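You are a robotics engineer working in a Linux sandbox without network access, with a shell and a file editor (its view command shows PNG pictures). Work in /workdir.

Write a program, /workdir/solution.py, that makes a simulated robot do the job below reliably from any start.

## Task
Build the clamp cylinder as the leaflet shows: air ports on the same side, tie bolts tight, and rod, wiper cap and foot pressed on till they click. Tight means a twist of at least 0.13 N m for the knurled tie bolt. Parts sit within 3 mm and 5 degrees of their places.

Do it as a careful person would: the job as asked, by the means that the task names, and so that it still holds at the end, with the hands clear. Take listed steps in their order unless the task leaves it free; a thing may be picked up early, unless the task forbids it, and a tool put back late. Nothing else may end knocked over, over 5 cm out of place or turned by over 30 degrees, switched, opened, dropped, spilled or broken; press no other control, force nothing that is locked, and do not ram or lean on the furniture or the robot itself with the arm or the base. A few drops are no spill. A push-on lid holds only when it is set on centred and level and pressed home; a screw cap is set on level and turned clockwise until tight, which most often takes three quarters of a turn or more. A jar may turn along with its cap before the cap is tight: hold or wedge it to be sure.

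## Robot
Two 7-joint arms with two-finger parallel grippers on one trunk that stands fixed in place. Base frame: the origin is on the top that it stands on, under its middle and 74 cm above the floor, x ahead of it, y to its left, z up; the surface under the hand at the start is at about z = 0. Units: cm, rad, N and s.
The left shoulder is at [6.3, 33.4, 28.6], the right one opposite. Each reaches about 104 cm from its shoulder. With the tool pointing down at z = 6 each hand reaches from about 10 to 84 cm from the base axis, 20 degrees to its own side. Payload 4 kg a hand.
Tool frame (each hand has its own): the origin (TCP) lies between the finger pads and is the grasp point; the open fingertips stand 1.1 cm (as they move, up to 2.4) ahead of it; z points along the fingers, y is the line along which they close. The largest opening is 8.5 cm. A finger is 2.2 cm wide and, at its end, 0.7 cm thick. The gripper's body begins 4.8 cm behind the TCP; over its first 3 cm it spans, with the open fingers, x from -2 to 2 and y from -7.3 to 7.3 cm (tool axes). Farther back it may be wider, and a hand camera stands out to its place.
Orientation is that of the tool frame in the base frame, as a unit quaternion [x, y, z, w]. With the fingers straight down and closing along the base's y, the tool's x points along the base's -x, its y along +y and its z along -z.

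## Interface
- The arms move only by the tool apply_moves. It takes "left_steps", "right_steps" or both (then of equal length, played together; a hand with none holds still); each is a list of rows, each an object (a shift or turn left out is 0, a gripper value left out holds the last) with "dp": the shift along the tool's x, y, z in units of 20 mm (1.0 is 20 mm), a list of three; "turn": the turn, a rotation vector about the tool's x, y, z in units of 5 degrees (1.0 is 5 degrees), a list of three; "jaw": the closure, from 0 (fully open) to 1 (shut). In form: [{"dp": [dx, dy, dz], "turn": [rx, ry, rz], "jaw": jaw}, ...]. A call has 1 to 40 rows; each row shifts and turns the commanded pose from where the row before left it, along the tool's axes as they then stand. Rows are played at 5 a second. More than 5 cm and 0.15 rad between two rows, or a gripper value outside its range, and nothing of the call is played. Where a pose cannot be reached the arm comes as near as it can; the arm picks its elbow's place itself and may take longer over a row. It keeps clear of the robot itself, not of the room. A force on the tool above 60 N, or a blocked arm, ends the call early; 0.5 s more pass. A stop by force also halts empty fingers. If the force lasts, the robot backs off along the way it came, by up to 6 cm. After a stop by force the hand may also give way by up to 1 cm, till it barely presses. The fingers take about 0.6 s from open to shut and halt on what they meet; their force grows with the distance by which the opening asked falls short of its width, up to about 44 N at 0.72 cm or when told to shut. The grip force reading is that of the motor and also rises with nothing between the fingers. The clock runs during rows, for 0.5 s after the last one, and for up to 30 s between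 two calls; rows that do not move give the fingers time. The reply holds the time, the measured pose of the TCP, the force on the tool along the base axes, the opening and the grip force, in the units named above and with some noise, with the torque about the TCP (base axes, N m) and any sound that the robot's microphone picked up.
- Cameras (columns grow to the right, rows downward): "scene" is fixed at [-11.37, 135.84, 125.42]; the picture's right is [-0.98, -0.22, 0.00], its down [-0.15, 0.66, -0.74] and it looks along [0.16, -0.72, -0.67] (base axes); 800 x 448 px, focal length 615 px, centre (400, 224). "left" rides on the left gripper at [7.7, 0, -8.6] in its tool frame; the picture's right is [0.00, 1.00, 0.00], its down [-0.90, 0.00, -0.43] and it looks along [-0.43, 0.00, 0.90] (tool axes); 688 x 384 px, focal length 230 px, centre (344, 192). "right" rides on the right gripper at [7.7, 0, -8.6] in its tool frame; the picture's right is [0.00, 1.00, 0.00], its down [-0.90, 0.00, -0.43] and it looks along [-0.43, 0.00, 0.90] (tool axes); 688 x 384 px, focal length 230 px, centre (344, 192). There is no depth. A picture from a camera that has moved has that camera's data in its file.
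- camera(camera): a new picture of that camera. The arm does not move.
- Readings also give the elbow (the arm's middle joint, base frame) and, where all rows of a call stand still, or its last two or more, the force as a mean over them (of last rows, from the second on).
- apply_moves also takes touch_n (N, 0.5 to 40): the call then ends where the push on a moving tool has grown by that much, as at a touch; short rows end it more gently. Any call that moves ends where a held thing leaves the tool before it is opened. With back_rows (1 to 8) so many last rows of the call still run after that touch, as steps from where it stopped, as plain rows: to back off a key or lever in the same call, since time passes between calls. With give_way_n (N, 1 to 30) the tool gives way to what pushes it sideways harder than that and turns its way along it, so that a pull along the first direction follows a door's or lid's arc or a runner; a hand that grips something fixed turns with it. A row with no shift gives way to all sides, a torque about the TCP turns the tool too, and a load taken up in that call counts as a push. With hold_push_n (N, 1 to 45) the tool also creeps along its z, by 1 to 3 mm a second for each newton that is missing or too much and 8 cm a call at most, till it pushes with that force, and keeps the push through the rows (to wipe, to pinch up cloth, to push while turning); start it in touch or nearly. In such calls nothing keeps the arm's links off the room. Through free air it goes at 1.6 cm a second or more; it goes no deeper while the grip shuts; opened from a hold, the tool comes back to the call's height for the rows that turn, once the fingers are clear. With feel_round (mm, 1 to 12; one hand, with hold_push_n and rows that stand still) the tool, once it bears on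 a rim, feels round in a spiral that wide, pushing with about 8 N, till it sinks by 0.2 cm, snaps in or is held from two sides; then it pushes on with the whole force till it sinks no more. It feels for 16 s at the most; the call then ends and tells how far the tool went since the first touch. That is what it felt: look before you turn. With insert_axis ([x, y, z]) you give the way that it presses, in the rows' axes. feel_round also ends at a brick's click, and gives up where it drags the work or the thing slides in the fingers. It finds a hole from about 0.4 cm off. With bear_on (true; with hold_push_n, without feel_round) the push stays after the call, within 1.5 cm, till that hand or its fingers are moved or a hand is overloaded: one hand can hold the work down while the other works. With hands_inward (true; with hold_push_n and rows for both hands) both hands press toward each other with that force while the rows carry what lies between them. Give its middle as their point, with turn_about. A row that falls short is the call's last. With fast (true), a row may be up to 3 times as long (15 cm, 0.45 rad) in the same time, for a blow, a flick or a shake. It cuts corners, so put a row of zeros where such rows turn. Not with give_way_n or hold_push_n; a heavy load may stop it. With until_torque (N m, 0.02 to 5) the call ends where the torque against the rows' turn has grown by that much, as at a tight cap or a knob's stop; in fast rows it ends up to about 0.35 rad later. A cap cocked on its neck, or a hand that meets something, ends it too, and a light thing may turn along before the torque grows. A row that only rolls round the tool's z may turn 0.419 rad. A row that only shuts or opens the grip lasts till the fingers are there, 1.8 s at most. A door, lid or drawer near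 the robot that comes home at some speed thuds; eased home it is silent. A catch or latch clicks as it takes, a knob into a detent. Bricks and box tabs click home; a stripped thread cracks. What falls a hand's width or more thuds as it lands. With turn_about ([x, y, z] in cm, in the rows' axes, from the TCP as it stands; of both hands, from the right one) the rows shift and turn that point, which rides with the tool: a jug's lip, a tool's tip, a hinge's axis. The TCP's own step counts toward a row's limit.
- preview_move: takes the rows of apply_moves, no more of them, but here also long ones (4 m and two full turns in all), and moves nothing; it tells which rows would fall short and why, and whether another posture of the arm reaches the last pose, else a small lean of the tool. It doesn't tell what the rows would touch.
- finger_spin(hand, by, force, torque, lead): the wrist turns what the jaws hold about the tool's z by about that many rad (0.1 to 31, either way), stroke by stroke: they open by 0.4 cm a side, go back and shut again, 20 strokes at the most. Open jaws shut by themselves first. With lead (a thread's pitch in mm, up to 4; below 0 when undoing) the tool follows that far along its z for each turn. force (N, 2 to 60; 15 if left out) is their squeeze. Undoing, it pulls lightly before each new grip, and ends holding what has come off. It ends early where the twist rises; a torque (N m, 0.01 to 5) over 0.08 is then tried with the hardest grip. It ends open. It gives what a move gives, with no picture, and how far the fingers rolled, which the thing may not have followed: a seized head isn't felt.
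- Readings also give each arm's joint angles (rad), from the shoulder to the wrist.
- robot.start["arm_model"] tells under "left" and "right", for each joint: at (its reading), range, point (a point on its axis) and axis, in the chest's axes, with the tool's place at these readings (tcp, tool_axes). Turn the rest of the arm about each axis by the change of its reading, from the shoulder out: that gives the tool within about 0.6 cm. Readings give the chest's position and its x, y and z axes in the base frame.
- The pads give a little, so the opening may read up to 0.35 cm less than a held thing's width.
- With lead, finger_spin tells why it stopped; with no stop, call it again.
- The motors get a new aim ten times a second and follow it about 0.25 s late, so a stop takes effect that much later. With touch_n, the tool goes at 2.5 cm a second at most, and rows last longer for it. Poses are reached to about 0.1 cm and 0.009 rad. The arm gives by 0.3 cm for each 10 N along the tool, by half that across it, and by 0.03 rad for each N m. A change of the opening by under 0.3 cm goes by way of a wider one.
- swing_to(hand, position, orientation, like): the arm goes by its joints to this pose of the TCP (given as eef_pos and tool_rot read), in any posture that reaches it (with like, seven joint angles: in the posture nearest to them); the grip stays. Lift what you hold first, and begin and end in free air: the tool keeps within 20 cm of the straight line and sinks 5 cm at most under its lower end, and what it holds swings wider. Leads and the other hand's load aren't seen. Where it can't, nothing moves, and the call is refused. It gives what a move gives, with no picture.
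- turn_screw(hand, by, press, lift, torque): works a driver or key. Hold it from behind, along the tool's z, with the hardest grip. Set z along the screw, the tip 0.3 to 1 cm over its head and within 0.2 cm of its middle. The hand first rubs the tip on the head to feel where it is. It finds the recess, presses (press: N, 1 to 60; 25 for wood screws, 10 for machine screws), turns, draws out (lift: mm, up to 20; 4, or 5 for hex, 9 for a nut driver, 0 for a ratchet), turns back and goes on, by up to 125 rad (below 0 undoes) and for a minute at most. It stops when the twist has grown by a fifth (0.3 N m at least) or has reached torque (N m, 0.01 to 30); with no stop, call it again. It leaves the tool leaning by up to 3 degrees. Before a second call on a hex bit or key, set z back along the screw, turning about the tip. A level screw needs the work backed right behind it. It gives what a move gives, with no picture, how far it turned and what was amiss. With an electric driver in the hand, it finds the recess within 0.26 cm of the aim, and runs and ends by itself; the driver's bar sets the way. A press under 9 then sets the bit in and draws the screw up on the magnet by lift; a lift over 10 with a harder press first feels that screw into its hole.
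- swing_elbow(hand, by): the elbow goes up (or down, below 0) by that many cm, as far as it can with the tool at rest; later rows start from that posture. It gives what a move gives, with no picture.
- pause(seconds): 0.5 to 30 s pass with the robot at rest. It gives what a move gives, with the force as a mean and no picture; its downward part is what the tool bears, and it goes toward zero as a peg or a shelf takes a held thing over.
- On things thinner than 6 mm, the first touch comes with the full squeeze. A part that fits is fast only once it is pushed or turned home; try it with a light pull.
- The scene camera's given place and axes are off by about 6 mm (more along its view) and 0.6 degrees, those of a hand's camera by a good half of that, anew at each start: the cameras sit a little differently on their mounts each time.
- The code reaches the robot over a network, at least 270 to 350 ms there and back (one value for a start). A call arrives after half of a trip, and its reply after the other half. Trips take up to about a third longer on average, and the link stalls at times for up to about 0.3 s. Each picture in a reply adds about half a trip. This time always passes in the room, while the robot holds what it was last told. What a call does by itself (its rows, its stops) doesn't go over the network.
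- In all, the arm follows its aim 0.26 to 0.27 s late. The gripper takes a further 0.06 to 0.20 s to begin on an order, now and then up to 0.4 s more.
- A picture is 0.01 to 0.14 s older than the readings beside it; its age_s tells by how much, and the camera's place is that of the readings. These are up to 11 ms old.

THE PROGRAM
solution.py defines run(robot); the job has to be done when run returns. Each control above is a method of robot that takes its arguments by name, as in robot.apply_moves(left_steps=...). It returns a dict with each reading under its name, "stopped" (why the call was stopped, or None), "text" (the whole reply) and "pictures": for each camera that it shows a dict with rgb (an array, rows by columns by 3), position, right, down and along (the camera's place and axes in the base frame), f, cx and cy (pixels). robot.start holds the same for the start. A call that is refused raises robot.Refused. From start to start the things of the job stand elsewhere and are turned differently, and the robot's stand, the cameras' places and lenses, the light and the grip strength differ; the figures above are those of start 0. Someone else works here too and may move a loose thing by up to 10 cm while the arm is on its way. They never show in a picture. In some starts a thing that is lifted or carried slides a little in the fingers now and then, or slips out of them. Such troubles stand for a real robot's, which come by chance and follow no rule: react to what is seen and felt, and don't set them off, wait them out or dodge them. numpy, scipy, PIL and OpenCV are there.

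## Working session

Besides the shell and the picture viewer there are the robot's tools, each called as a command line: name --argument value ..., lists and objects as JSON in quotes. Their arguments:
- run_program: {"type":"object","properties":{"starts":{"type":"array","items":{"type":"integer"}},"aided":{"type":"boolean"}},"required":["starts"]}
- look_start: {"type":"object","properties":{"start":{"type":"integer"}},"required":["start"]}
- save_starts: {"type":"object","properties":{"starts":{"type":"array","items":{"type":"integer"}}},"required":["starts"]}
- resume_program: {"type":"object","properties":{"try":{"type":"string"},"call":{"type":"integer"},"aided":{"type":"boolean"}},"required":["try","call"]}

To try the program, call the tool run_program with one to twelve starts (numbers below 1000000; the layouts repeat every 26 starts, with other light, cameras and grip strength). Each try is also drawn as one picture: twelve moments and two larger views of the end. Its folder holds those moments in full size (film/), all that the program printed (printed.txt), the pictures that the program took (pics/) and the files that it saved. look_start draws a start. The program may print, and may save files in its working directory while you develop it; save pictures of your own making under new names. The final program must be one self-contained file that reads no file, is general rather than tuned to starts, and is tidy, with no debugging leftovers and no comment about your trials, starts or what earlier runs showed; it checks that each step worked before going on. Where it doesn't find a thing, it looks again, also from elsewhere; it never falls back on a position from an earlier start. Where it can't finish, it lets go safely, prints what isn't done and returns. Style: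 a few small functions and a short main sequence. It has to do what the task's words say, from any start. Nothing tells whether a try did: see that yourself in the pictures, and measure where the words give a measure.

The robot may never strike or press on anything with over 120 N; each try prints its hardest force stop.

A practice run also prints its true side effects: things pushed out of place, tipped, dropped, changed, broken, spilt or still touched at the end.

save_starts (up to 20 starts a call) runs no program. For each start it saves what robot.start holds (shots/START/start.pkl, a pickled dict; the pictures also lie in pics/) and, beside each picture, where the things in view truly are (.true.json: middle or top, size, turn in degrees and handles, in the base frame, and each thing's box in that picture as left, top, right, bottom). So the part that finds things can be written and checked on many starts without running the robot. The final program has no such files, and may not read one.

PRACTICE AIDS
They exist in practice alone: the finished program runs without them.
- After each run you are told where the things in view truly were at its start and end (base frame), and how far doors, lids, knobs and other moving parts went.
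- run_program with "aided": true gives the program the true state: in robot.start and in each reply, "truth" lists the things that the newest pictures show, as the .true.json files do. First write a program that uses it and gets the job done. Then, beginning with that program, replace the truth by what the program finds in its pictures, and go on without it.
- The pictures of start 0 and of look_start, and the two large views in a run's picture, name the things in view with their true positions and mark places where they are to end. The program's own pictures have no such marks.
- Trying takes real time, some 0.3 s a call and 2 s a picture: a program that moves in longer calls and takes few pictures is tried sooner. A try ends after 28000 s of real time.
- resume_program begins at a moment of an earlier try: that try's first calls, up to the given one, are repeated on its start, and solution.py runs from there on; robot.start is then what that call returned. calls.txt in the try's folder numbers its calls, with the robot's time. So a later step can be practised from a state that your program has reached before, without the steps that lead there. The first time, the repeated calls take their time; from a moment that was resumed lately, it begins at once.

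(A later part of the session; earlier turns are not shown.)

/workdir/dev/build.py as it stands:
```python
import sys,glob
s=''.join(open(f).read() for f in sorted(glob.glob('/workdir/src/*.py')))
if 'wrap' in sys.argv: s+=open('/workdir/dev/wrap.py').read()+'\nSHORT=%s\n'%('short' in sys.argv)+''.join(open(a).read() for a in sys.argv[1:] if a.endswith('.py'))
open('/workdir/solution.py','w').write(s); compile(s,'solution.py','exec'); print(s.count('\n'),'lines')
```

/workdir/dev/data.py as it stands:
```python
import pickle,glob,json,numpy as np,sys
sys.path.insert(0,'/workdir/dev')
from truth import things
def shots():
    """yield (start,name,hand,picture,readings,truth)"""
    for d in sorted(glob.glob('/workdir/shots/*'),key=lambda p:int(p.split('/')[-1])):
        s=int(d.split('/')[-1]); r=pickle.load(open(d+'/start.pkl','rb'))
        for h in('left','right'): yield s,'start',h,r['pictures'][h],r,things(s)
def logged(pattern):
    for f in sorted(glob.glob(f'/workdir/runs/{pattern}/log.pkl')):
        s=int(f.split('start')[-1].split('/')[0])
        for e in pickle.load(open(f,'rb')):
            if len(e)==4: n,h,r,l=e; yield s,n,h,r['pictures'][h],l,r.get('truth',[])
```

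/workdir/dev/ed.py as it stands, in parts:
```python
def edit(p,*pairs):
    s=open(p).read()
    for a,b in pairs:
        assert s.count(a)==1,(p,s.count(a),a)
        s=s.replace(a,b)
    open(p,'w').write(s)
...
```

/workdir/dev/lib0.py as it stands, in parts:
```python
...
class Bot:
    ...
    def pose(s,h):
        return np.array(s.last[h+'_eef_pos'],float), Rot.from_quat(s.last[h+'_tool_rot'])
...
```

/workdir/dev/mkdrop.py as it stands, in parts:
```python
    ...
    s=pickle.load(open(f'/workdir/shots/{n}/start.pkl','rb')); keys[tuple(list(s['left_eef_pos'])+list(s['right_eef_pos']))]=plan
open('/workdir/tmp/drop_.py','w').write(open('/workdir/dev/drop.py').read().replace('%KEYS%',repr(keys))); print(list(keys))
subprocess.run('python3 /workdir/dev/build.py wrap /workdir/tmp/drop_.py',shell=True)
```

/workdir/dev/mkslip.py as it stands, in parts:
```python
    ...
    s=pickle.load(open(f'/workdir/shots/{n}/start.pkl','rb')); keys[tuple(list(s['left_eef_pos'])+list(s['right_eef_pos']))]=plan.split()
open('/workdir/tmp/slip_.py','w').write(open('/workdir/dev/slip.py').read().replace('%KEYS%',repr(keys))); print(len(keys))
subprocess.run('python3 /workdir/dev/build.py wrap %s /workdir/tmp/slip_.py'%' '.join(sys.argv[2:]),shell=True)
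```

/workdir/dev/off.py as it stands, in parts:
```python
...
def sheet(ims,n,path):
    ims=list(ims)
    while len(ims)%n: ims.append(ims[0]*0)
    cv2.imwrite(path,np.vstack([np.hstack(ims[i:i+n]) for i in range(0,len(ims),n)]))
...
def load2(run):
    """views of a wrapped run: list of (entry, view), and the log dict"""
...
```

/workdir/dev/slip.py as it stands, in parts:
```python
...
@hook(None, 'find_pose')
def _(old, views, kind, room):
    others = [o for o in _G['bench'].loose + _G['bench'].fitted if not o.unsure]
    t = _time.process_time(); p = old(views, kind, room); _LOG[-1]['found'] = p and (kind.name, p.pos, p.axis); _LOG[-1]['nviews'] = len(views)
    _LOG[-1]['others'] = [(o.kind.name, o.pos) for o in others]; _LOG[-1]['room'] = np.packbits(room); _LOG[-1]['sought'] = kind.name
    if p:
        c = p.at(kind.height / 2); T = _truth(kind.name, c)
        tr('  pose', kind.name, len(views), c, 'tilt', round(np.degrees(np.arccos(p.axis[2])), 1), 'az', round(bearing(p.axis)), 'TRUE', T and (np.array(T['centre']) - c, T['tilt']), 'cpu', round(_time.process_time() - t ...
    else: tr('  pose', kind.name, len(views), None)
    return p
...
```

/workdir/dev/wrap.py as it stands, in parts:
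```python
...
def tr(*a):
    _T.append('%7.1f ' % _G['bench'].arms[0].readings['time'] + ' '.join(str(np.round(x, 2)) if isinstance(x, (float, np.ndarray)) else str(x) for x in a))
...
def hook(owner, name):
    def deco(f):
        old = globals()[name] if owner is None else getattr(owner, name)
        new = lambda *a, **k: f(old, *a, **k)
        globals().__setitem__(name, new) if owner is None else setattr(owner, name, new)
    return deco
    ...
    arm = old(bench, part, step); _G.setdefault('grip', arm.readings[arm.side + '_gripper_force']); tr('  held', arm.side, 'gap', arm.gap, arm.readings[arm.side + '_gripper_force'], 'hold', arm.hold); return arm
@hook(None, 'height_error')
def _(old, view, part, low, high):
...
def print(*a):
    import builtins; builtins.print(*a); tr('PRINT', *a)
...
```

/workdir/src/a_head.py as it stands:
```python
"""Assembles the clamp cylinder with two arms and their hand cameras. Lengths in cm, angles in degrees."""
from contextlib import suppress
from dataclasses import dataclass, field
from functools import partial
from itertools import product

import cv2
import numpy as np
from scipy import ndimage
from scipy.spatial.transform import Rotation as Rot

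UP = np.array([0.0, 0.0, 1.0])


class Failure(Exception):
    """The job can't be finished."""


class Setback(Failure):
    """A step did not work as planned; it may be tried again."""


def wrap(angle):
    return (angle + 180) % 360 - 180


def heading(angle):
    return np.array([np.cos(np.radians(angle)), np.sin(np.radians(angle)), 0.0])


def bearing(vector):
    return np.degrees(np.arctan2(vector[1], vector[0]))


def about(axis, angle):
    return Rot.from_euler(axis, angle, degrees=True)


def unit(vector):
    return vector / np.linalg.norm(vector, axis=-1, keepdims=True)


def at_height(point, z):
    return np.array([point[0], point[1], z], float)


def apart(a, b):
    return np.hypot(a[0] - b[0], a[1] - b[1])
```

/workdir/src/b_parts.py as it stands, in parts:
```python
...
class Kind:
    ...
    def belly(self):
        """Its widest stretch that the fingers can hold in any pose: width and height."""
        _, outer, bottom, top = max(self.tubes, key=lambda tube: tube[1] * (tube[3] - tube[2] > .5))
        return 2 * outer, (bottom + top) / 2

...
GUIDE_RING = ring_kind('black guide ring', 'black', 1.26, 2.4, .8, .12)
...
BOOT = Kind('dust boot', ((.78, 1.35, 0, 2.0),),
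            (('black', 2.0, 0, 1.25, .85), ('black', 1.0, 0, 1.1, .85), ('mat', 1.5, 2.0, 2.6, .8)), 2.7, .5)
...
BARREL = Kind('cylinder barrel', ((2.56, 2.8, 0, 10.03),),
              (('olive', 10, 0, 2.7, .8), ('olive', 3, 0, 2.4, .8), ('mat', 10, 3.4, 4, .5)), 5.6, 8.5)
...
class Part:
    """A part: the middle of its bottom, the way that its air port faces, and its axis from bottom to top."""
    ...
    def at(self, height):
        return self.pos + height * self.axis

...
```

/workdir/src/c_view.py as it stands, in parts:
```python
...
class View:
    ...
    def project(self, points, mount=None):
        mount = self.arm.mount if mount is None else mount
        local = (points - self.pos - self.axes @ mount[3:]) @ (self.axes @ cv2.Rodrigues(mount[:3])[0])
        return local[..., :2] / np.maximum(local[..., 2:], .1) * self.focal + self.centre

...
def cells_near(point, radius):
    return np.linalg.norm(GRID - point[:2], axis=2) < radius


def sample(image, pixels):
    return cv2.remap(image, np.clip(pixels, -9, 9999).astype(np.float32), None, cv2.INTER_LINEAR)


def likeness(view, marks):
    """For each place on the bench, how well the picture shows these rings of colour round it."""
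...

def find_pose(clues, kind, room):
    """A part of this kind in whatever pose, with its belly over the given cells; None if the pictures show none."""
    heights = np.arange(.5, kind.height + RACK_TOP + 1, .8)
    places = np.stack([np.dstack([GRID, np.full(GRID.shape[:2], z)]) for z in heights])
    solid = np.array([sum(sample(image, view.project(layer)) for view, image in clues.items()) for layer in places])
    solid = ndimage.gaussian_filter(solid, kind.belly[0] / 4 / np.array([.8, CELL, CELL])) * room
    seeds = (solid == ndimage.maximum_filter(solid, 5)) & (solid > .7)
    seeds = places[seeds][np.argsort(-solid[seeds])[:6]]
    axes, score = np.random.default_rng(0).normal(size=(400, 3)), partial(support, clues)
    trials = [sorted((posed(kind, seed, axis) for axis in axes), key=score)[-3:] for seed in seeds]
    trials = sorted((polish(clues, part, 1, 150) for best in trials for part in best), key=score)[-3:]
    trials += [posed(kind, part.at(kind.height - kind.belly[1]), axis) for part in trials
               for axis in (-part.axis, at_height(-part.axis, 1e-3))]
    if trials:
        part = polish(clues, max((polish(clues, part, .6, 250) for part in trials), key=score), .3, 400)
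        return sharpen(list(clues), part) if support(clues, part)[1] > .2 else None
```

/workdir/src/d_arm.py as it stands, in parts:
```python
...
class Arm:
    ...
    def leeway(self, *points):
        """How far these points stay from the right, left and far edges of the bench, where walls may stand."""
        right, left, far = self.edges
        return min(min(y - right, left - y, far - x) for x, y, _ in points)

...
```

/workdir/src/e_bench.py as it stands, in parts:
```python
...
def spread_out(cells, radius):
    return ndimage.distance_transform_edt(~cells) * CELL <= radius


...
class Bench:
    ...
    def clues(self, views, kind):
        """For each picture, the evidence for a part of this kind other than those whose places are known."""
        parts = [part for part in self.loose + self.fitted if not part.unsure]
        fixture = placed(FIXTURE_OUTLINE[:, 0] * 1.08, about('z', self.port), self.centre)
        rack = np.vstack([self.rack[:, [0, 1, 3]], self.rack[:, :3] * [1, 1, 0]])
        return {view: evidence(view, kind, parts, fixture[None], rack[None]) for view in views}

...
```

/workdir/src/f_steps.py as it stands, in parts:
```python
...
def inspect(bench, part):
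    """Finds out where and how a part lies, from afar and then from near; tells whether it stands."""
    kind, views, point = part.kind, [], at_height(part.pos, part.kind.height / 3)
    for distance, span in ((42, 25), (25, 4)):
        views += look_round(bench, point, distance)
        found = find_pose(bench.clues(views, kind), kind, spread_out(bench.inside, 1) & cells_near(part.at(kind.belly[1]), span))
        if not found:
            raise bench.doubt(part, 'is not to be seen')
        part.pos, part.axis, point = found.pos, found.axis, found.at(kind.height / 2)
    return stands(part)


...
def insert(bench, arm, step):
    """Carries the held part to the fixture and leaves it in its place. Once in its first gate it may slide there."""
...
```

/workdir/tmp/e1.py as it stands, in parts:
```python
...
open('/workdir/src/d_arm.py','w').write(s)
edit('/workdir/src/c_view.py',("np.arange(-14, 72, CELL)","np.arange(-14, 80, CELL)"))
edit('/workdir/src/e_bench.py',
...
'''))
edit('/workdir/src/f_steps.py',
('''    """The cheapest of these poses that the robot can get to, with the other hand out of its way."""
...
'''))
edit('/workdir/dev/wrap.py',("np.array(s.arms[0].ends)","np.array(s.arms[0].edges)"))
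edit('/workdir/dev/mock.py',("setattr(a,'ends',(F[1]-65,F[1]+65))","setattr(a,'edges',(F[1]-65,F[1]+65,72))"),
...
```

View /workdir/tmp/o.png

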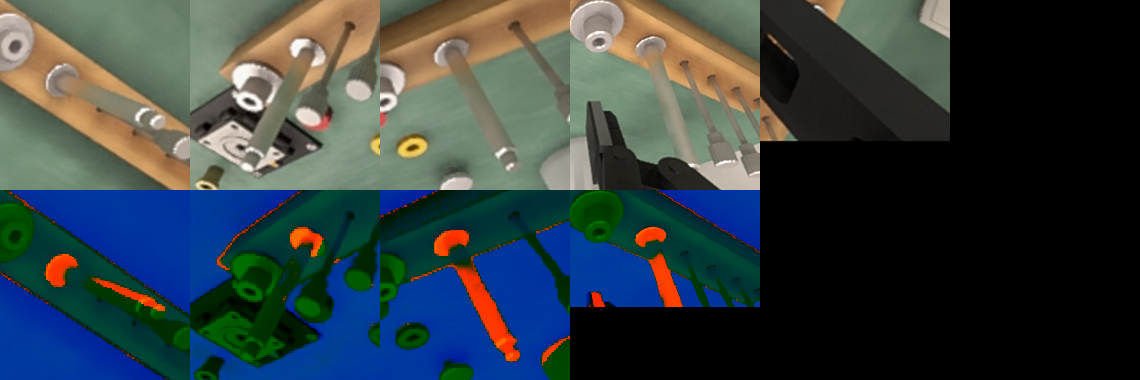

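```bash
cd /workdir; python3 - <<'E'
import sys; sys.path.insert(0,'/workdir/dev')
from ed import *
edit('/workdir/src/c_view.py',
("def find_pose(clues, kind, room):","def find_pose(clues, kind, room, *guesses):"),
("for best in trials for part in best), key=score)[-3:]\n","for best in trials for part in best), key=score)[-3:]\n    trials += guesses\n"))
edit('/workdir/src/f_steps.py',
("((42, 25), (25, 4))","((42, 25), (22 + kind.height, 4))"),
("        found = find_pose(bench.clues(views, kind), kind, spread_out(bench.inside, 1) & cells_near(part.at(kind.belly[1]), span))\n",
"        room = spread_out(bench.inside, 1) & cells_near(part.at(kind.belly[1]), span)\n        found = find_pose(bench.clues(views, kind), kind, room, replace(part))\n"))
edit('/workdir/src/a_head.py',("import dataclass, field","import dataclass, field, replace"))
edit('/workdir/dev/slip.py',("def _(old, views, kind, room):","def _(old, views, kind, room, *g):"),("p = old(views, kind, room);","p = old(views, kind, room, *g);"))
edit('/workdir/dev/wrap.py',("@hook(None, 'height_error')","""@hook(None, 'close_on')
def _(old, part, pose, width):
    a = pose.arm; sg = a.set_gap; seen = []
    def spy(g): seen.append((a.pos - pose.goal, a.gap, a.readings['stopped'] and a.readings[a.side + '_force'])); sg(g)
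    a.set_gap = spy
    try: old(part, pose, width)
    except Setback: tr('  MISS', width, [(np.round(p, 1).tolist(), g, f) for p, g, f in seen]); raise
    finally: del a.set_gap
@hook(Arm, 'raise_elbow')
def _(old, s):
    e, t = s.elbow, s.readings['time']; room = s.leeway(e); old(s); _G['low'] = min(_G.get('low', 99), room)
    if room < 8 or np.linalg.norm(s.elbow - e) > 14: tr('   elbow room', s.side, round(room), 'swung', round(np.linalg.norm(s.elbow - e)), s.joints.round())
@hook(None, 'height_error')"""))
E
cat dev/drop.py | head -50; cat dev/mkdrop.py
```

```text
# ---- artificial drops
_KEYS = %KEYS%
@hook(None, 'find_pose')
def _(old, views, kind, room):
    others = [o for o in _G['bench'].loose + _G['bench'].fitted if not o.unsure]
    t = _time.process_time(); p = old(views, kind, room); _LOG[-1]['found'] = p and (kind.name, p.pos, p.axis); _LOG[-1]['nviews'] = len(views)
    _LOG[-1]['others'] = [(o.kind.name, o.pos) for o in others]; _LOG[-1]['room'] = np.packbits(room); _LOG[-1]['sought'] = kind.name
    if p:
        c = p.at(kind.height / 2); T = _truth(kind.name, c)
        tr('  pose', kind.name, len(views), c, 'tilt', round(np.degrees(np.arccos(p.axis[2])), 1), 'az', round(bearing(p.axis)), 'TRUE', T and (np.array(T['centre']) - c, T['tilt']), 'cpu', round(_time.process_time() - t))
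    else: tr('  pose', kind.name, len(views), None)
    return p
@hook(None, 'go_to')
def _(old, bench, poses):
    import sys
    p = old(bench, poses); who = sys._getframe(2).f_code.co_name
    if who != 'approach': tr('   go', who, p.arm.side, round(p.yaw), round(p.tilt), p.goal, 'cost', round(p.cost, 1))
    return p
def _state(arm, part):
    arm.look(); T = _truth(part.kind.name, part.pos)
    return T
def _drop(bench, arm, tilt):
    part = arm.part; rng = np.random.default_rng(int(arm.readings['time']))
    if tilt:
        keep = arm.lower; arm.lower = lambda *a: None
        put_down(bench, arm, tilt); del arm.lower
    else:
        arm.part = None
        arm.play([{'jaw': jaw(arm.width + .5), 'dp': [*rng.normal(0, .12, 2).tolist(), 0]}] + [{'dp': [*rng.normal(0, .2, 2).tolist(), 0]}] * 2)
        arm.set_gap(arm.width + 1.1)
    part.pos, part.axis, part.unsure = at_height(arm.bottom, part.kind.rest), UP, True
    bench.travel(arm, at_height(arm.pos, 28), arm.yaw)
    T = _state(arm, part); tr('DROPPED', part.kind.name, 'tilted' if tilt else 'plain', T and (np.round(np.array(T['centre'][:2]) - part.pos[:2], 1), T['foot_top_z'], T['tilt']))
    return T
def _run(robot):
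    key = round(robot.start['left_eef_pos'][0] + robot.start['right_eef_pos'][1], 0)
    plan = min(_KEYS.items(), key=lambda kv: np.abs(np.array(kv[0]) - (robot.start['left_eef_pos'] + robot.start['right_eef_pos'])).sum())[1]
    bench = Bench(robot); persist(bench, Bench.survey)
    for name, tilts in plan:
        kind = globals()[name]; step = next(s for s in INSIDE + BOLTS + OUTSIDE if s.kind is kind); _G['kind'] = kind.name
        tr('==', kind.name)
        try:
            for tilt in tilts:
                arm = persist(bench, take, step); part = arm.part
                T = _drop(bench, arm, tilt)
                if T and T['tilt'] < 3 and abs(T['foot_top_z'][0] - kind.rest) < .2 and tilt is not tilts[-1]:
                    part.pos = at_height(T['centre'], kind.rest); part.unsure = False
                else: break
            for _ in range(2):
import sys,pickle,subprocess
plans=eval(sys.argv[1]); keys={}
for n,plan in plans.items():
    s=pickle.load(open(f'/workdir/shots/{n}/start.pkl','rb')); keys[tuple(list(s['left_eef_pos'])+list(s['right_eef_pos']))]=plan
open('/workdir/tmp/drop_.py','w').write(open('/workdir/dev/drop.py').read().replace('%KEYS%',repr(keys))); print(list(keys))
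subprocess.run('python3 /workdir/dev/build.py wrap /workdir/tmp/drop_.py',shell=True)
```

```bash
cd /workdir; python3 dev/mkslip.py "{12:'BOLT BUSH',18:'ROD WIPER',7:'PISTON FOOT',15:'BOOT! GUIDE_RING'}" short; timeout 300 python3 dev/mock.py 4 | cut -c1-100
```

```text
1695 lines
4
done
4 1059 cpu 22 pist:L(109.6) ring:L/25 plat:L/31 rod:L(3.9) buff:L/25 bolt:R(1.5) 0 12
```

run_program --starts '[12,18,7,15]' --aided true

```text
start 12: the program ran to its end; ended at 1586 s after 868 calls; force stops 0; side effects: none; picture: runs/019_start12/film.png
truly, at the start (base frame, cm): yellow buffer middle [25.8, -4.8, 0.5], turned -19.0 degrees; yellow buffer middle [17.1, 3.4, 0.5], turned 100.0 degrees; piston middle [32.0, 1.5, 4.8], turned -90.0 degrees; blue piston seal middle [28.2, 28.2, 0.4], turned -178.0 degrees; black guide ring middle [19.5, 38.0, 0.4], turned -22.0 degrees; cylinder barrel middle [35.4, 38.5, 5.0], turned 165.0 degrees; front end cap middle [35.8, 51.0, 2.0], turned 69.0 degrees; bronze bush middle [20.6, 29.0, 1.6], turned -102.0 degrees; dust boot middle [25.3, 3.8, 1.0], turned -33.0 degrees; piston rod middle [32.0, -5.3, 10.2], turned -90.0 degrees; red wiper cap middle [24.4, -15.5, 1.0], turned 115.0 degrees; clamp foot middle [8.2, 11.6, 1.4], turned 27.0 degrees; knurled tie bolt middle [32.0, -10.5, 7.7], turned -90.0 degrees; knurled tie bolt middle [32.0, -15.3, 7.7], turned -90.0 degrees; knurled tie bolt middle [32.0, -20.1, 7.7], turned -90.0 degrees; knurled tie bolt middle [32.0, -24.9, 7.7], turned -90.0 degrees
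truly, at the end (base frame, cm): cylinder barrel middle [26.0, 15.0, 7.6], turned 157.0 degrees; front end cap middle [25.4, 15.0, 14.2], turned -89.0 degrees; dust boot middle [26.0, 15.0, 18.3], turned -13.0 degrees; piston rod middle [26.0, 15.0, 13.1], turned -90.0 degrees; red wiper cap middle [26.0, 15.0, 16.4], turned -166.0 degrees; clamp foot middle [26.0, 15.0, 20.9], turned 27.0 degrees; knurled tie bolt middle [28.8, 17.8, 9.9], turned -103.0 degrees; knurled tie bolt middle [32.0, -15.3, 7.7], turned -90.0 degrees; knurled tie bolt middle [32.0, -20.1, 7.7], turned -90.0 degrees; knurled tie bolt middle [32.0, -24.9, 7.7], turned -90.0 degrees
the piston plate slipped out of the fingers
the bronze bush slipped out of the fingers
the knurled tie bolt slipped out of the fingers
the knurled tie bolt slipped out of the fingers
done

start 18: the program ran to its end; ended at 1904 s after 1090 calls; force stops 0; side effects: none; picture: runs/019_start18/film.png
truly, at the start (base frame, cm): yellow buffer middle [15.6, 19.0, 0.5], turned -124.0 degrees; yellow buffer middle [37.3, 40.8, 0.5], turned -145.0 degrees; piston middle [37.0, 1.5, 4.8], turned -90.0 degrees; blue piston seal middle [20.9, 5.4, 0.4], turned -44.0 degrees; black guide ring middle [27.7, 38.9, 0.4], turned -80.0 degrees; piston plate middle [17.6, 47.1, 0.4], turned 113.0 degrees; cylinder barrel middle [36.6, 27.2, 5.0], turned 50.0 degrees; front end cap middle [31.0, 59.2, 2.0], turned -119.0 degrees; bronze bush middle [10.1, -5.7, 1.6], turned -76.0 degrees; dust boot middle [29.0, -9.1, 1.0], turned -176.0 degrees; piston rod middle [37.0, -5.3, 10.2], turned -90.0 degrees; red wiper cap middle [45.6, -18.8, 1.0], turned -18.0 degrees; clamp foot middle [24.3, -16.1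, 1.4], turned -77.0 degrees; knurled tie bolt middle [37.0, -10.5, 7.7], turned -90.0 degrees; knurled tie bolt middle [37.0, -15.3, 7.7], turned -90.0 degrees; knurled tie bolt middle [37.0, -20.1, 7.7], turned -90.0 degrees
truly, at the end (base frame, cm): cylinder barrel middle [31.0, 15.1, 7.6], turned -3.0 degrees; front end cap middle [30.4, 15.1, 14.2], turned -90.0 degrees; dust boot middle [31.0, 15.0, 18.3], turned -176.0 degrees; piston rod middle [31.0, 15.0, 13.1], turned 93.0 degrees; red wiper cap middle [31.0, 15.1, 16.4], turned 46.0 degrees; clamp foot middle [31.0, 15.0, 20.9], turned -27.0 degrees; knurled tie bolt middle [33.8, 17.8, 9.9], turned -72.0 degrees; knurled tie bolt middle [37.0, -15.3, 7.7], turned -90.0 degrees; knurled tie bolt middle [37.0, -20.1, 7.7], turned -90.0 degrees; knurled tie bolt middle [37.0, -24.9, 7.7], turned -90.0 degrees
the black guide ring is not where it was seen
the piston rod slipped out of the fingers
the red wiper cap slipped out of the fingers
done

start 7: the program ran to its end; ended at 729 s after 394 calls; force stops 0; side effects: none; picture: runs/019_start7/film.png
truly, at the start (base frame, cm): yellow buffer middle [20.4, 33.0, 0.5], turned -177.0 degrees; yellow buffer middle [19.6, 1.2, 0.5], turned -79.0 degrees; piston middle [37.0, -13.5, 4.8], turned -90.0 degrees; blue piston seal middle [23.7, 50.7, 0.4], turned 35.0 degrees; black guide ring middle [35.9, 13.4, 0.4], turned 74.0 degrees; piston plate middle [36.5, 40.9, 0.4], turned -139.0 degrees; cylinder barrel middle [30.6, 32.4, 5.0], turned -162.0 degrees; front end cap middle [11.4, 14.9, 2.0], turned 126.0 degrees; bronze bush middle [20.0, -6.1, 1.6], turned 154.0 degrees; dust boot middle [22.3, -25.1, 1.0],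 turned 81.0 degrees; piston rod middle [37.0, -20.3, 10.2], turned -90.0 degrees; red wiper cap middle [23.2, -35.3, 1.0], turned 137.0 degrees; clamp foot middle [55.7, -40.4, 1.4], turned -150.0 degrees; knurled tie bolt middle [37.0, -25.5, 7.7], turned -90.0 degrees; knurled tie bolt middle [37.0, -30.3, 7.7], turned -90.0 degrees; knurled tie bolt middle [37.0, -35.1, 7.7], turned -90.0 degrees
truly, at the end (base frame, cm): yellow buffer middle [20.4, 33.0, 0.5], turned -177.0 degrees; yellow buffer middle [30.9, 0.0, 3.1], turned -89.0 degrees; piston middle [42.9, -14.9, 2.1], turned 138.0 degrees; blue piston seal middle [23.7, 50.7, 0.4], turned 35.0 degrees; black guide ring middle [35.9, 13.4, 0.4], turned 74.0 degrees; piston plate middle [36.5, 40.9, 0.4], turned -139.0 degrees; cylinder barrel middle [30.6, 32.4, 5.0], turned -162.0 degrees; front end cap middle [11.4, 14.9, 2.0], turned 126.0 degrees; bronze bush middle [20.0, -6.1, 1.6], turned 154.0 degrees; dust boot middle [22.3, -25.1, 1.0], turned 81.0 degrees; piston rod middle [37.0, -20.3, 10.2], turned -90.0 degrees; red wiper cap middle [23.2, -35.3, 1.0], turned 137.0 degrees; clamp foot middle [55.7, -40.4, 1.4], turned -150.0 degrees; knurled tie bolt middle [37.0, -25.5, 7.7], turned -90.0 degrees; knurled tie bolt middle [37.0, -30.3, 7.7], turned -90.0 degrees; knurled tie bolt middle [37.0, -35.1, 7.7], turned -90.0 degrees
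the piston slipped out of the fingers
the piston was missed by the fingers
the piston was missed by the fingers
the piston was missed by the fingers
the piston was missed by the fingers
the piston was missed by the fingers
stopped, as the piston was missed by the fingers; not done: fit the piston, fit the blue piston seal, fit the black guide ring, fit the piston plate, fit the piston rod, fit the yellow buffer, fit the cylinder barrel, fit the front end cap, fit the bronze bush, fit the knurled tie bolt, fit the knurled tie bolt, fit the knurled tie bolt, fit the knurled tie bolt, tighten the tie bolts, fit the red wiper cap, fit the dust boot, fit the clamp foot

start 15: the program ran to its end; ended at 1153 s after 645 calls; force stops 0; side effects: none; picture: runs/019_start15/film.png
truly, at the start (base frame, cm): yellow buffer middle [8.0, 16.4, 0.5], turned -117.0 degrees; yellow buffer middle [19.3, -16.0, 0.5], turned -32.0 degrees; piston middle [32.0, -18.5, 4.8], turned -90.0 degrees; blue piston seal middle [29.3, 40.3, 0.4], turned 138.0 degrees; black guide ring middle [23.4, 17.2, 0.4], turned 147.0 degrees; piston plate middle [41.4, 32.1, 0.4], turned 152.0 degrees; cylinder barrel middle [12.2, -0.6, 5.0], turned 93.0 degrees; front end cap middle [34.0, 12.3, 2.0], turned 21.0 degrees; bronze bush middle [18.9, -25.6, 1.6], turned 1.0 degrees; dust boot middle [23.7, -43.7, 1.0], turned 156.0 degrees; piston rod middle [32.0, -25.3, 10.2], turned -90.0 degrees; red wiper cap middle [45.6, -26.9, 1.0], turned 92.0 degrees; clamp foot middle [12.4, -18.2, 1.4], turned 87.0 degrees; knurled tie bolt middle [32.0, -30.5, 7.7], turned -90.0 degrees; knurled tie bolt middle [32.0, -35.3, 7.7], turned -90.0 degrees; knurled tie bolt middle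 [32.0, -40.1, 7.7], turned -90.0 degrees
truly, at the end (base frame, cm): cylinder barrel middle [26.0, -5.0, 7.6], turned 92.0 degrees; front end cap middle [25.4, -5.0, 14.2], turned -90.0 degrees; dust boot middle [26.0, -5.0, 18.3], turned -161.0 degrees; piston rod middle [26.0, -5.0, 13.1], turned -30.0 degrees; red wiper cap middle [26.0, -5.0, 16.4], turned 82.0 degrees; clamp foot middle [26.0, -5.0, 20.9], turned 77.0 degrees; knurled tie bolt middle [28.8, -2.2, 9.9], turned 145.0 degrees; knurled tie bolt middle [32.0, -35.3, 7.7], turned -90.0 degrees; knurled tie bolt middle [32.0, -40.1, 7.7], turned -90.0 degrees; knurled tie bolt middle [32.0, -44.9, 7.7], turned -90.0 degrees
the black guide ring slipped out of the fingers
the dust boot slipped out of the fingers
done
```

```bash
cd /workdir; for s in 7 12; do echo "=== $s"; grep -v " lower \|cannot\| stock \|go look_round\|in hand\|seat\|held\|==" runs/019_start$s/trace.txt | cut -c1-165 | grep -v "locate.*True.*moved 0" | head -48; done
```

```text
=== 7
    9.0 unwound right [ 44.41 -11.37  36.04] [29. 18. -1. 76.  0. 87.  1.] 
   20.7 unwound left [47.64 18.37 36.02] [18. 18. -2. 75.  1. 87.  0.] 
  243.3 INJECT PISTON
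  248.2 PRINT the piston slipped out of the fingers
  278.0   pose piston 3 [ 42.82 -14.87   2.17] tilt 117.4 az 39 TRUE (array([ 0.08, -0.03, -0.07]), 118) cpu 7
  309.2   pose piston 6 [ 42.87 -14.91   2.18] tilt 117.9 az 38 TRUE (array([ 0.03,  0.01, -0.08]), 118) cpu 12
  337.8    go stand_up left 38 -20 [ 42.92 -14.87   3.51] cost 96.1
  344.7   MISS 4.86 [([0.3, 0.2, 1.9], 6.39, [1.1, 0.3, 1.0])]
  344.7 PRINT the piston was missed by the fingers
  380.4   pose piston 3 [ 42.89 -14.89   2.16] tilt 117.1 az 38 TRUE (array([ 0.01, -0.01, -0.06]), 118) cpu 7
  410.5   pose piston 6 [ 42.87 -14.91   2.18] tilt 117.7 az 38 TRUE (array([ 0.03,  0.01, -0.08]), 118) cpu 13
  439.0    go stand_up left 38 -20 [ 42.92 -14.88   3.5 ] cost 96.5
  445.9   MISS 4.86 [([0.5, 0.1, 1.8], 6.41, [0.9, 0.2, 1.0])]
  445.9 PRINT the piston was missed by the fingers
  475.8   pose piston 3 [ 42.86 -14.91   2.17] tilt 117.3 az 38 TRUE (array([ 0.04,  0.01, -0.07]), 118) cpu 7
  506.3   pose piston 6 [ 42.85 -14.9    2.18] tilt 117.7 az 38 TRUE (array([ 0.05,  0.  , -0.08]), 118) cpu 14
  524.7    go stand_up right 218 -5 [ 42.49 -15.19   3.57] cost 114.2
  531.9   MISS 4.86 [([-0.1, -0.1, 2.3], 6.47, [1.1, -0.6, 2.0])]
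  531.9 PRINT the piston was missed by the fingers
  555.3   pose piston 3 [ 42.89 -14.87   2.17] tilt 117.4 az 38 TRUE (array([ 0.01, -0.03, -0.07]), 118) cpu 8
  587.3   pose piston 6 [ 42.89 -14.88   2.18] tilt 117.6 az 38 TRUE (array([ 0.01, -0.02, -0.08]), 118) cpu 13
  618.6    go stand_up left 218 -5 [ 42.53 -15.16   3.57] cost 115.5
  625.9   MISS 4.86 [([-0.1, 0.1, 2.3], 6.4, [0.4, 0.0, 1.5])]
  625.9 PRINT the piston was missed by the fingers
  653.7   pose piston 3 [ 42.9  -14.9    2.16] tilt 117.2 az 38 TRUE (array([ 0.  ,  0.  , -0.06]), 118) cpu 7
  684.2   pose piston 6 [ 42.88 -14.91   2.17] tilt 117.6 az 38 TRUE (array([ 0.02,  0.01, -0.07]), 118) cpu 13
  712.7    go stand_up left 38 -10 [ 42.77 -14.99   3.55] cost 123.8
  719.4   MISS 4.86 [([0.1, 0.1, 2.1], 6.4, [1.5, -0.4, 2.1])]
  719.4 PRINT the piston was missed by the fingers
  721.7 PRINT stopped, as the piston was missed by the fingers; not done: fit the piston, fit the blue piston seal, fit the black guide ring, fit the piston plate, f
=== 12
    8.8 unwound right [39.96 -5.11 35.99] [39. 17. -0. 76. -0. 87.  1.] 
   21.4 unwound left [47.61 48.43 36.03] [-20.  18.   1.  75.  -0.  87.   1.] 
  244.0    go put_down left 230 10 [46.68 40.52  2.38] cost 5.8
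  296.7    go put_down left 265 25 [47.14 36.97  2.51] cost 6.8
  358.1    play left 1 {} [35.4  48.87 13.94] -130.2 gap 5.87 0.0 F [0.8, 0.6, -0.1] Mz 0.02 thud 
  358.1    TRAVEL FAILED left [46.68 40.52  4.34] 230 10.0 at [35.4  48.87 13.94] -130 [-0.361, 0.414, 0.248, 1.974, -0.178, 0.946, -0.154]
  358.1 PRINT the piston plate slipped out of the fingers
  374.9   pose piston plate 3 [26.45 46.72  0.83] tilt 10.4 az -151 TRUE (array([ 0.05, -0.02, -0.43]), 180) cpu 6
  399.5   pose piston plate 6 [26.46 46.75  0.42] tilt 0.6 az 68 TRUE (array([ 0.04, -0.05, -0.02]), 180) cpu 11
  434.8    go put_down left 190 10 [46.68 40.52  2.4 ] cost 5.9
  496.8    play left 5 {'touch_n': 5} [25.95 15.03 19.72] -240.0 gap 1.41 31.7 F [-0.6, -0.3, -3.1] Mz -0.01 snap stopped in row 5 (left hand): the force on the tool
  628.6   cap 180.0 TRUE d=[-0.65 -0.02] z=[12.2, 16.1] yaw=-90.0 tilt=0
  644.2 INJECT BUSH
  648.5 PRINT the bronze bush slipped out of the fingers
  679.9   pose bronze bush 3 [22.86 30.19  1.2 ] tilt 83.6 az 62 TRUE (array([0.04, 0.01, 0.  ]), 83) cpu 7
  717.2   pose bronze bush 6 [22.88 30.2   1.2 ] tilt 83.6 az 63 TRUE (array([0.02, 0.  , 0.  ]), 83) cpu 12
  737.2    go stand_up left 243 35 [23.81 32.02  2.73] cost 2.6
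  755.8    elbow room left 48 swung 19 [ 34.  38.  19. 144. -69. -37.  -7.]
  757.1    go put_down left 235 -49 [43.01 43.24  3.8 ] cost 4.8
  775.1    elbow aside left 13 [ -8.  34. -54.] [38.86 22.95 26.65]
  801.2 unwound left [47.61 18.39 36.03] [18. 18. -2. 76.  0. 87.  1.] 
  813.6   pose bronze bush 3 [43.7  44.38  1.62] tilt 0.6 az 139 TRUE (array([ 0.  ,  0.02, -0.02]), 0) cpu 6
  838.1   pose bronze bush 6 [43.67 44.36  1.62] tilt 0.6 az 119 TRUE (array([ 0.03,  0.04, -0.02]), 0) cpu 10
  908.2 INJECT BOLT
  913.0 PRINT the knurled tie bolt slipped out of the fingers
  944.6   pose knurled tie bolt 3 [ 24.08 -13.91   2.83] tilt 105.0 az -137 TRUE (array([ 0.12,  0.01, -0.13]), 104) cpu 9
  981.9   pose knurled tie bolt 6 [ 24.12 -13.94   2.64] tilt 103.5 az -138 TRUE (array([0.08, 0.04, 0.06]), 104) cpu 14
 1016.4    go stand_up left 42 15 [ 18.94 -18.59   2.77] cost 24.5
 1039.5    go put_down left 155 1 [24.65 59.61  2.55] cost 9.0
 1069.5    elbow aside left 7 [-58. -10.  73.] [-2.48 49.6  30.7 ]
 1069.5   pose knurled tie bolt 3 [18.46 62.5   0.83] tilt 89.7 az -25 TRUE (array([ 0.04,  0.1 , -0.23]), 88) cpu 7
 1100.2   pose knurled tie bolt 6 [18.48 62.44  0.67] tilt 88.2 az -25 TRUE (array([ 0.02,  0.16, -0.07]), 88) cpu 14
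 1123.5    go stand_up left 155 35 [25.41 59.28  2.76] cost 3.4
 1145.8    go put_back left 135 -53 [30.55 -8.99 15.41] cost 1.6
 1167.1 unwound left [34.56 -0.34 35.97] [48. 17. -1. 76.  1. 86.  0.] 
 1200.9   pose knurled tie bolt 3 [ 31.87 -10.5    7.69] tilt 1.6 az 164 TRUE (array([ 0.03, -0.  ,  0.01]), 1) cpu 9
 1238.1   pose knurled tie bolt 6 [ 31.86 -10.5    7.68] tilt 1.4 az 160 TRUE (array([0.04, 0.  , 0.02]), 1) cpu 12
 1276.0 PRINT the knurled tie bolt slipped out of the fingers
 1301.8   pose knurled tie bolt 3 [ 31.83 -10.54   7.68] tilt 1.3 az -150 TRUE (array([ 0.07, -0.06,  0.02]), 1) cpu 13
 1343.1   pose knurled tie bolt 6 [ 31.89 -10.59   7.68] tilt 1.4 az -164 TRUE (array([ 0.01, -0.01,  0.02]), 1) cpu 15
 1500.0    play left 16 {'touch_n': 18} [26.06 15.   19.71] -269.8 gap 1.89 0.1 F [0.1, 0.4, 1.1] Mz 0.0 snap stopped in row 14 (left hand): the force on the tool ch
 1569.4    play right 5 {'touch_n': 5} [25.98 14.93 23.22] -89.9 gap 4.15 31.4 F [-1.0, 0.3, 3.7] Mz 0.0 snap 
 1578.4 PRINT done
```

```bash
cd /workdir; for s in 18 15; do echo "=== $s"; grep -v " lower \|cannot\|go look_round\|in hand\|seat\|held\|==" runs/019_start$s/trace.txt | cut -c1-150 | grep -v "locate.*True.*moved 0" | grep -v "snap" | head -44; done
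```

```text
=== 18
    9.3 unwound right [ 44.45 -11.44  36.01] [27. 18. -3. 76.  1. 87. -0.] 
   21.8 unwound left [49.67 25.77 36.02] [ 7. 18. -2. 75.  1. 87.  1.] 
   61.7 stock 12 missing [] centre [31.2 14.8  0. ] None [-50.4  80.   76. ]
  142.2 stock 12 missing ['dust boot'] centre [31.   14.98  0.  ] 179.95 [-50.   79.6  75.6]
  192.7 stock 16 missing ['cylinder barrel'] centre [31.   14.98  0.  ] 179.95 [-50.   80.   75.6]
  315.7   locate black guide ring left -170 10 False [27.6 38.8  0. ] moved 0.0  TRUE d=[0.1 0.1] z=[0.0, 0.8] yaw=-80.0 tilt=0
  323.7   locate black guide ring left -170 10 False [27.72 38.97  0.  ] moved 0.0  TRUE d=[-0.02 -0.07] z=[0.0, 0.8] yaw=-80.0 tilt=0
  331.7   locate black guide ring left -170 10 False [27.68 38.94  0.  ] moved 0.0  TRUE d=[ 0.02 -0.04] z=[0.0, 0.8] yaw=-80.0 tilt=0
  339.7   locate black guide ring left -170 10 False [27.72 38.93  0.  ] moved 0.0  TRUE d=[-0.02 -0.03] z=[0.0, 0.8] yaw=-80.0 tilt=0
  348.7   locate black guide ring left -170 10 False [27.73 38.95  0.  ] moved 0.0  TRUE d=[-0.03 -0.05] z=[0.0, 0.8] yaw=-80.0 tilt=0
  352.9 PRINT the black guide ring is not where it was seen
  359.8 unwound right [ 50.3  -33.47  35.94] [-1. 18.  1. 75. -0. 87.  1.] 
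  365.4 unwound left [49.63 41.04 35.96] [-10.  18.   1.  75.  -0.  87.   1.] 
  407.5 stock 12 missing ['black guide ring', 'dust boot'] centre [31.   14.98  0.  ] 179.95 [-50.   80.   75.6]
  455.1 stock 16 missing ['yellow buffer', 'black guide ring'] centre [31.   14.98  0.  ] 179.95 [-50.   80.   75.6]
  455.1   pose black guide ring 16 [27.7  38.97  0.47] tilt 1.7 az 129 TRUE (array([ 0.  , -0.07, -0.07]), 0) cpu 20
  511.5   pose black guide ring 3 [27.72 39.    0.45] tilt 1.1 az -104 TRUE (array([-0.02, -0.1 , -0.05]), 0) cpu 6
  536.0   pose black guide ring 6 [27.72 38.96  0.42] tilt 0.5 az 154 TRUE (array([-0.02, -0.06, -0.02]), 0) cpu 11
  580.8    go put_down left 150 37 [16.22  6.15  2.46] cost 3.3
  639.2    go put_down left 110 18 [17.24  3.33  2.43] cost 3.6
  682.0 INJECT ROD
  686.5 PRINT the piston rod slipped out of the fingers
  721.7   pose piston rod 3 [42.93  0.84  3.19] tilt 111.4 az 45 TRUE (array([-0.03,  0.06,  0.01]), 111) cpu 16
  769.5   pose piston rod 6 [42.92  0.83  3.22] tilt 111.6 az 45 TRUE (array([-0.02,  0.07, -0.02]), 111) cpu 20
  801.4    go stand_up left 45 -20 [43.43  1.34  4.58] cost 40.7
  816.1    go put_down left 70 2 [19.3  -2.31  3.12] cost 8.1
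  867.7   pose piston rod 3 [19.36 -2.23  1.13] tilt 93.5 az 69 TRUE (array([-0.06,  0.03, -0.03]), 94) cpu 16
  909.5   pose piston rod 6 [19.32 -2.22  1.1 ] tilt 93.8 az 70 TRUE (array([-0.02,  0.02, -0.  ]), 94) cpu 24
  957.2    elbow room left 34 swung 24 [ 22.  44.  -4. 144.  77. -43.  12.]
  957.2    go stand_up left 70 -45 [19.78 -1.    2.65] cost 3.5
  976.1 unwound left [31.14 -3.53 20.94] [  87.   66.  102.   88.  114. -118. -175.] 
  979.8    TRAVEL FAILED left [37.84 -3.78 14.28] 240 48.77 at [31.11 -3.39 20.93] -179 [1.527, 1.159, 1.773, 1.527, 2.007, -2.056, -3.061]
  994.5    elbow room left 58 swung 18 [  68.   11.   80.  100.  159.  -60. -153.]
 1003.1    elbow aside left 22 [ 88. -58. 127.] [43.46 50.73  5.19]
 1003.1    go put_down left 165 -41 [43.46 50.73  3.19] cost 17.5
 1021.0 unwound left [44.38 55.43 35.94] [-29.  18.   2.  75.  -1.  87.   1.] 
 1032.6   pose piston rod 3 [44.49 50.32  1.24] tilt 92.4 az 166 TRUE (array([ 0.01,  0.08, -0.14]), 94) cpu 16
 1067.0   pose piston rod 6 [44.5  50.34  1.18] tilt 92.9 az 166 TRUE (array([-0.  ,  0.06, -0.08]), 94) cpu 21
 1098.0    go stand_up left 166 -45 [43.24 50.66  2.65] cost 3.6
 1122.2    go put_back left 240 48 [37.74 -3.95 11.48] cost 2.2
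 1164.6   pose piston rod 3 [37.06 -5.28 10.31] tilt 0.2 az 44 TRUE (array([-0.06, -0.02, -0.11]), 0) cpu 15
 1206.1   pose piston rod 6 [37.04 -5.3  10.3 ] tilt 0.2 az 47 TRUE (array([-0.04,  0.  , -0.1 ]), 0) cpu 20
 1263.1 unwound left [40.02  5.05 35.97] [39. 18. -0. 76.  0. 87.  1.] 
 1269.3 unwound right [ 50.3  -33.41  35.94] [-0. 18.  0. 75.  0. 87.  1.] 
=== 15
    9.1 unwound left [40.03  5.12 35.97] [39. 17. -0. 76.  0. 87.  1.] 
   22.2 unwound right [ 47.66 -48.38  36.02] [-19.  18.   2.  75.  -1.  87.   1.] 
   65.2 stock 12 missing [] centre [26.  -4.4  0. ] None [-69.2  60.8  71.2]
  142.6 stock 12 missing ['piston rod', 'dust boot'] centre [26.02 -4.99  0.  ] 179.95 [-69.6  59.6  70.8]
  214.0 stock 17 missing [] centre [26.02 -4.99  0.  ] 179.95 [-70.   60.   70.8]
  357.4    go put_down left 85 10 [34.31 25.89  2.3 ] cost 8.8
  425.9 INJECT GUIDE_RING
  431.1 PRINT the black guide ring slipped out of the fingers
  476.1   pose black guide ring 3 [23.94 17.49  0.45] tilt 1.2 az 61 TRUE (array([ 0.06,  0.01, -0.05]), 0) cpu 6
  510.4   pose black guide ring 6 [23.95 17.51  0.43] tilt 0.8 az 103 TRUE (array([ 0.05, -0.01, -0.03]), 0) cpu 10
  770.6   cap 179.9 TRUE d=[-0.63  0.04] z=[12.2, 16.1] yaw=-90.0 tilt=0
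  959.8 INJECT BOOT!
  964.7    play right 1 {} [ 24.33 -44.65  11.96] -230.2 gap 3.82 0.1 F [0.4, 0.2, -0.7] Mz 0.0 thud 
  964.7 PRINT the dust boot slipped out of the fingers
  992.9   pose dust boot 3 [ 25.68 -46.09   1.33] tilt 89.7 az -51 TRUE (array([-0.08, -0.01, -0.33]), 0) cpu 6
 1017.3   pose dust boot 6 [ 25.6  -46.1    1.02] tilt 0.9 az -94 TRUE (array([ 0.  ,  0.  , -0.02]), 0) cpu 7
 1051.5    go put_down right 95 37 [ 44.16 -36.71   2.76] cost 6.5
 1146.1 PRINT done
```

```bash
cd /workdir; cat > tmp/t1.py <<'E'
exec(open('/workdir/dev/off.py').read())
L,d=load2('019_start18')
ims=[]
idx=[i for i,e in enumerate(L) if e['kind']=='black guide ring' and e['tag']=='approach']
print(idx)
c=np.array([27.7,38.9,0.4])
for i in (idx[0],idx[1],idx[-2],idx[-1]):
    v=L[i]['view']; p=Part(GUIDE_RING,at_height(c,0))
    cell=cells_near(c,.6)
    print(i,v.pos,[round(float(likeness(v,[m])[cell].max()),2) for m in GUIDE_RING.marks])
    pts=at_height(c,.8)+1.85*np.array([heading(a) for a in range(0,360,45)]); print(sample(v.tint,v.project(pts[None]))[0].T)
    a=v.rgb[...,::-1].astype(np.uint8); ims.append(cv2.resize(a,(516,288)))
sheet(ims,2,'tmp/o.png')
V=[e['view'] for e in L if e['tag']=='look_from' and e['pos'][2]>27 and e['time']<200]; print(len(V))
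for k,c in ((BARREL,(36.6,27.2)),(BOOT,(29,-9.1)),(GUIDE_RING,(27.7,38.9))):
    cell=cells_near(np.array(c),.8); print(k.name,[round(float(likeness(v,k.marks)[cell].max()),2) for v in V],'den',[round(float(likeness(v,[('mat',*k.marks[0][1:4],1)])[cell].min()),2) for v in V])
E
python3 tmp/t1.py
```

```text
[31, 32, 33, 34, 35, 36, 37, 38, 39, 40, 63, 64]
31 [28.32 38.94  8.39] [0.0, 0.53, 0.0]
[[ 0.29  0.33  0.35  0.31  0.35  0.33  0.32  0.32]
 [-0.19 -0.21 -0.21 -0.1  -0.25 -0.21 -0.21 -0.21]
 [-0.97 -1.05 -0.99 -0.34 -0.84 -0.9  -0.92 -0.96]]
32 [27.49 38.79 24.8 ] [1.1, 1.1, 1.1]
[[ 0.21  0.22  0.22  0.22  0.22  0.21  0.22  0.22]
 [ 0.13  0.14  0.13  0.14  0.15  0.14  0.14  0.14]
 [-0.76 -0.68 -0.63 -0.62 -0.63 -0.65 -0.65 -0.69]]
63 [25.54 42.74  7.33] [1.1, 1.1, 1.1]
[[ 0.25  0.23  0.23  0.23  0.24  0.24  0.23  0.24]
 [ 0.14  0.13  0.15  0.14  0.15  0.16  0.14  0.13]
 [-0.75 -0.71 -0.63 -0.61 -0.6  -0.64 -0.68 -0.75]]
64 [15.49  6.59  8.26] [0.0, 0.0, 0.0]
[[0. 0. 0. 0. 0. 0. 0. 0.]
 [0. 0. 0. 0. 0. 0. 0. 0.]
 [0. 0. 0. 0. 0. 0. 0. 0.]]
16
cylinder barrel [1.29, 0.0, 1.31, 1.33, 0.0, 0.91, 0.0, 0.0, 1.25, 0.93, 0.0, 0.0, 0.17, 0.01, 0.01, 0.0] den [0.0, 0.0, 0.0, 0.0, 0.0, 0.0, 0.0, 0.0, 0.0, 0.0, 0.0, 0.0, 0.39, 0.28, 0.99, 0.0]
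dust boot [0.58, 0.0, 0.52, 0.94, 0.72, 1.12, 0.09, 0.0, 0.27, 0.83, 0.74, 0.92, 0.0, 0.97, 0.0, 0.94] den [0.0, 0.0, 0.02, 0.03, 0.02, 0.01, 0.19, 0.0, 0.04, 0.07, 0.15, 0.03, 0.0, 0.07, 0.0, 0.1]
black guide ring [0.63, 0.0, 0.72, 1.33, 1.33, 1.33, 0.09, 0.0, 0.0, 1.33, 0.0, 0.0, 1.33, 1.33, 1.33, 0.0] den [0.02, 0.0, 0.01, 0.08, 0.04, 0.06, 0.01, 0.0, 0.0, 0.06, 0.0, 0.0, 0.08, 0.07, 0.03, 0.0]
```

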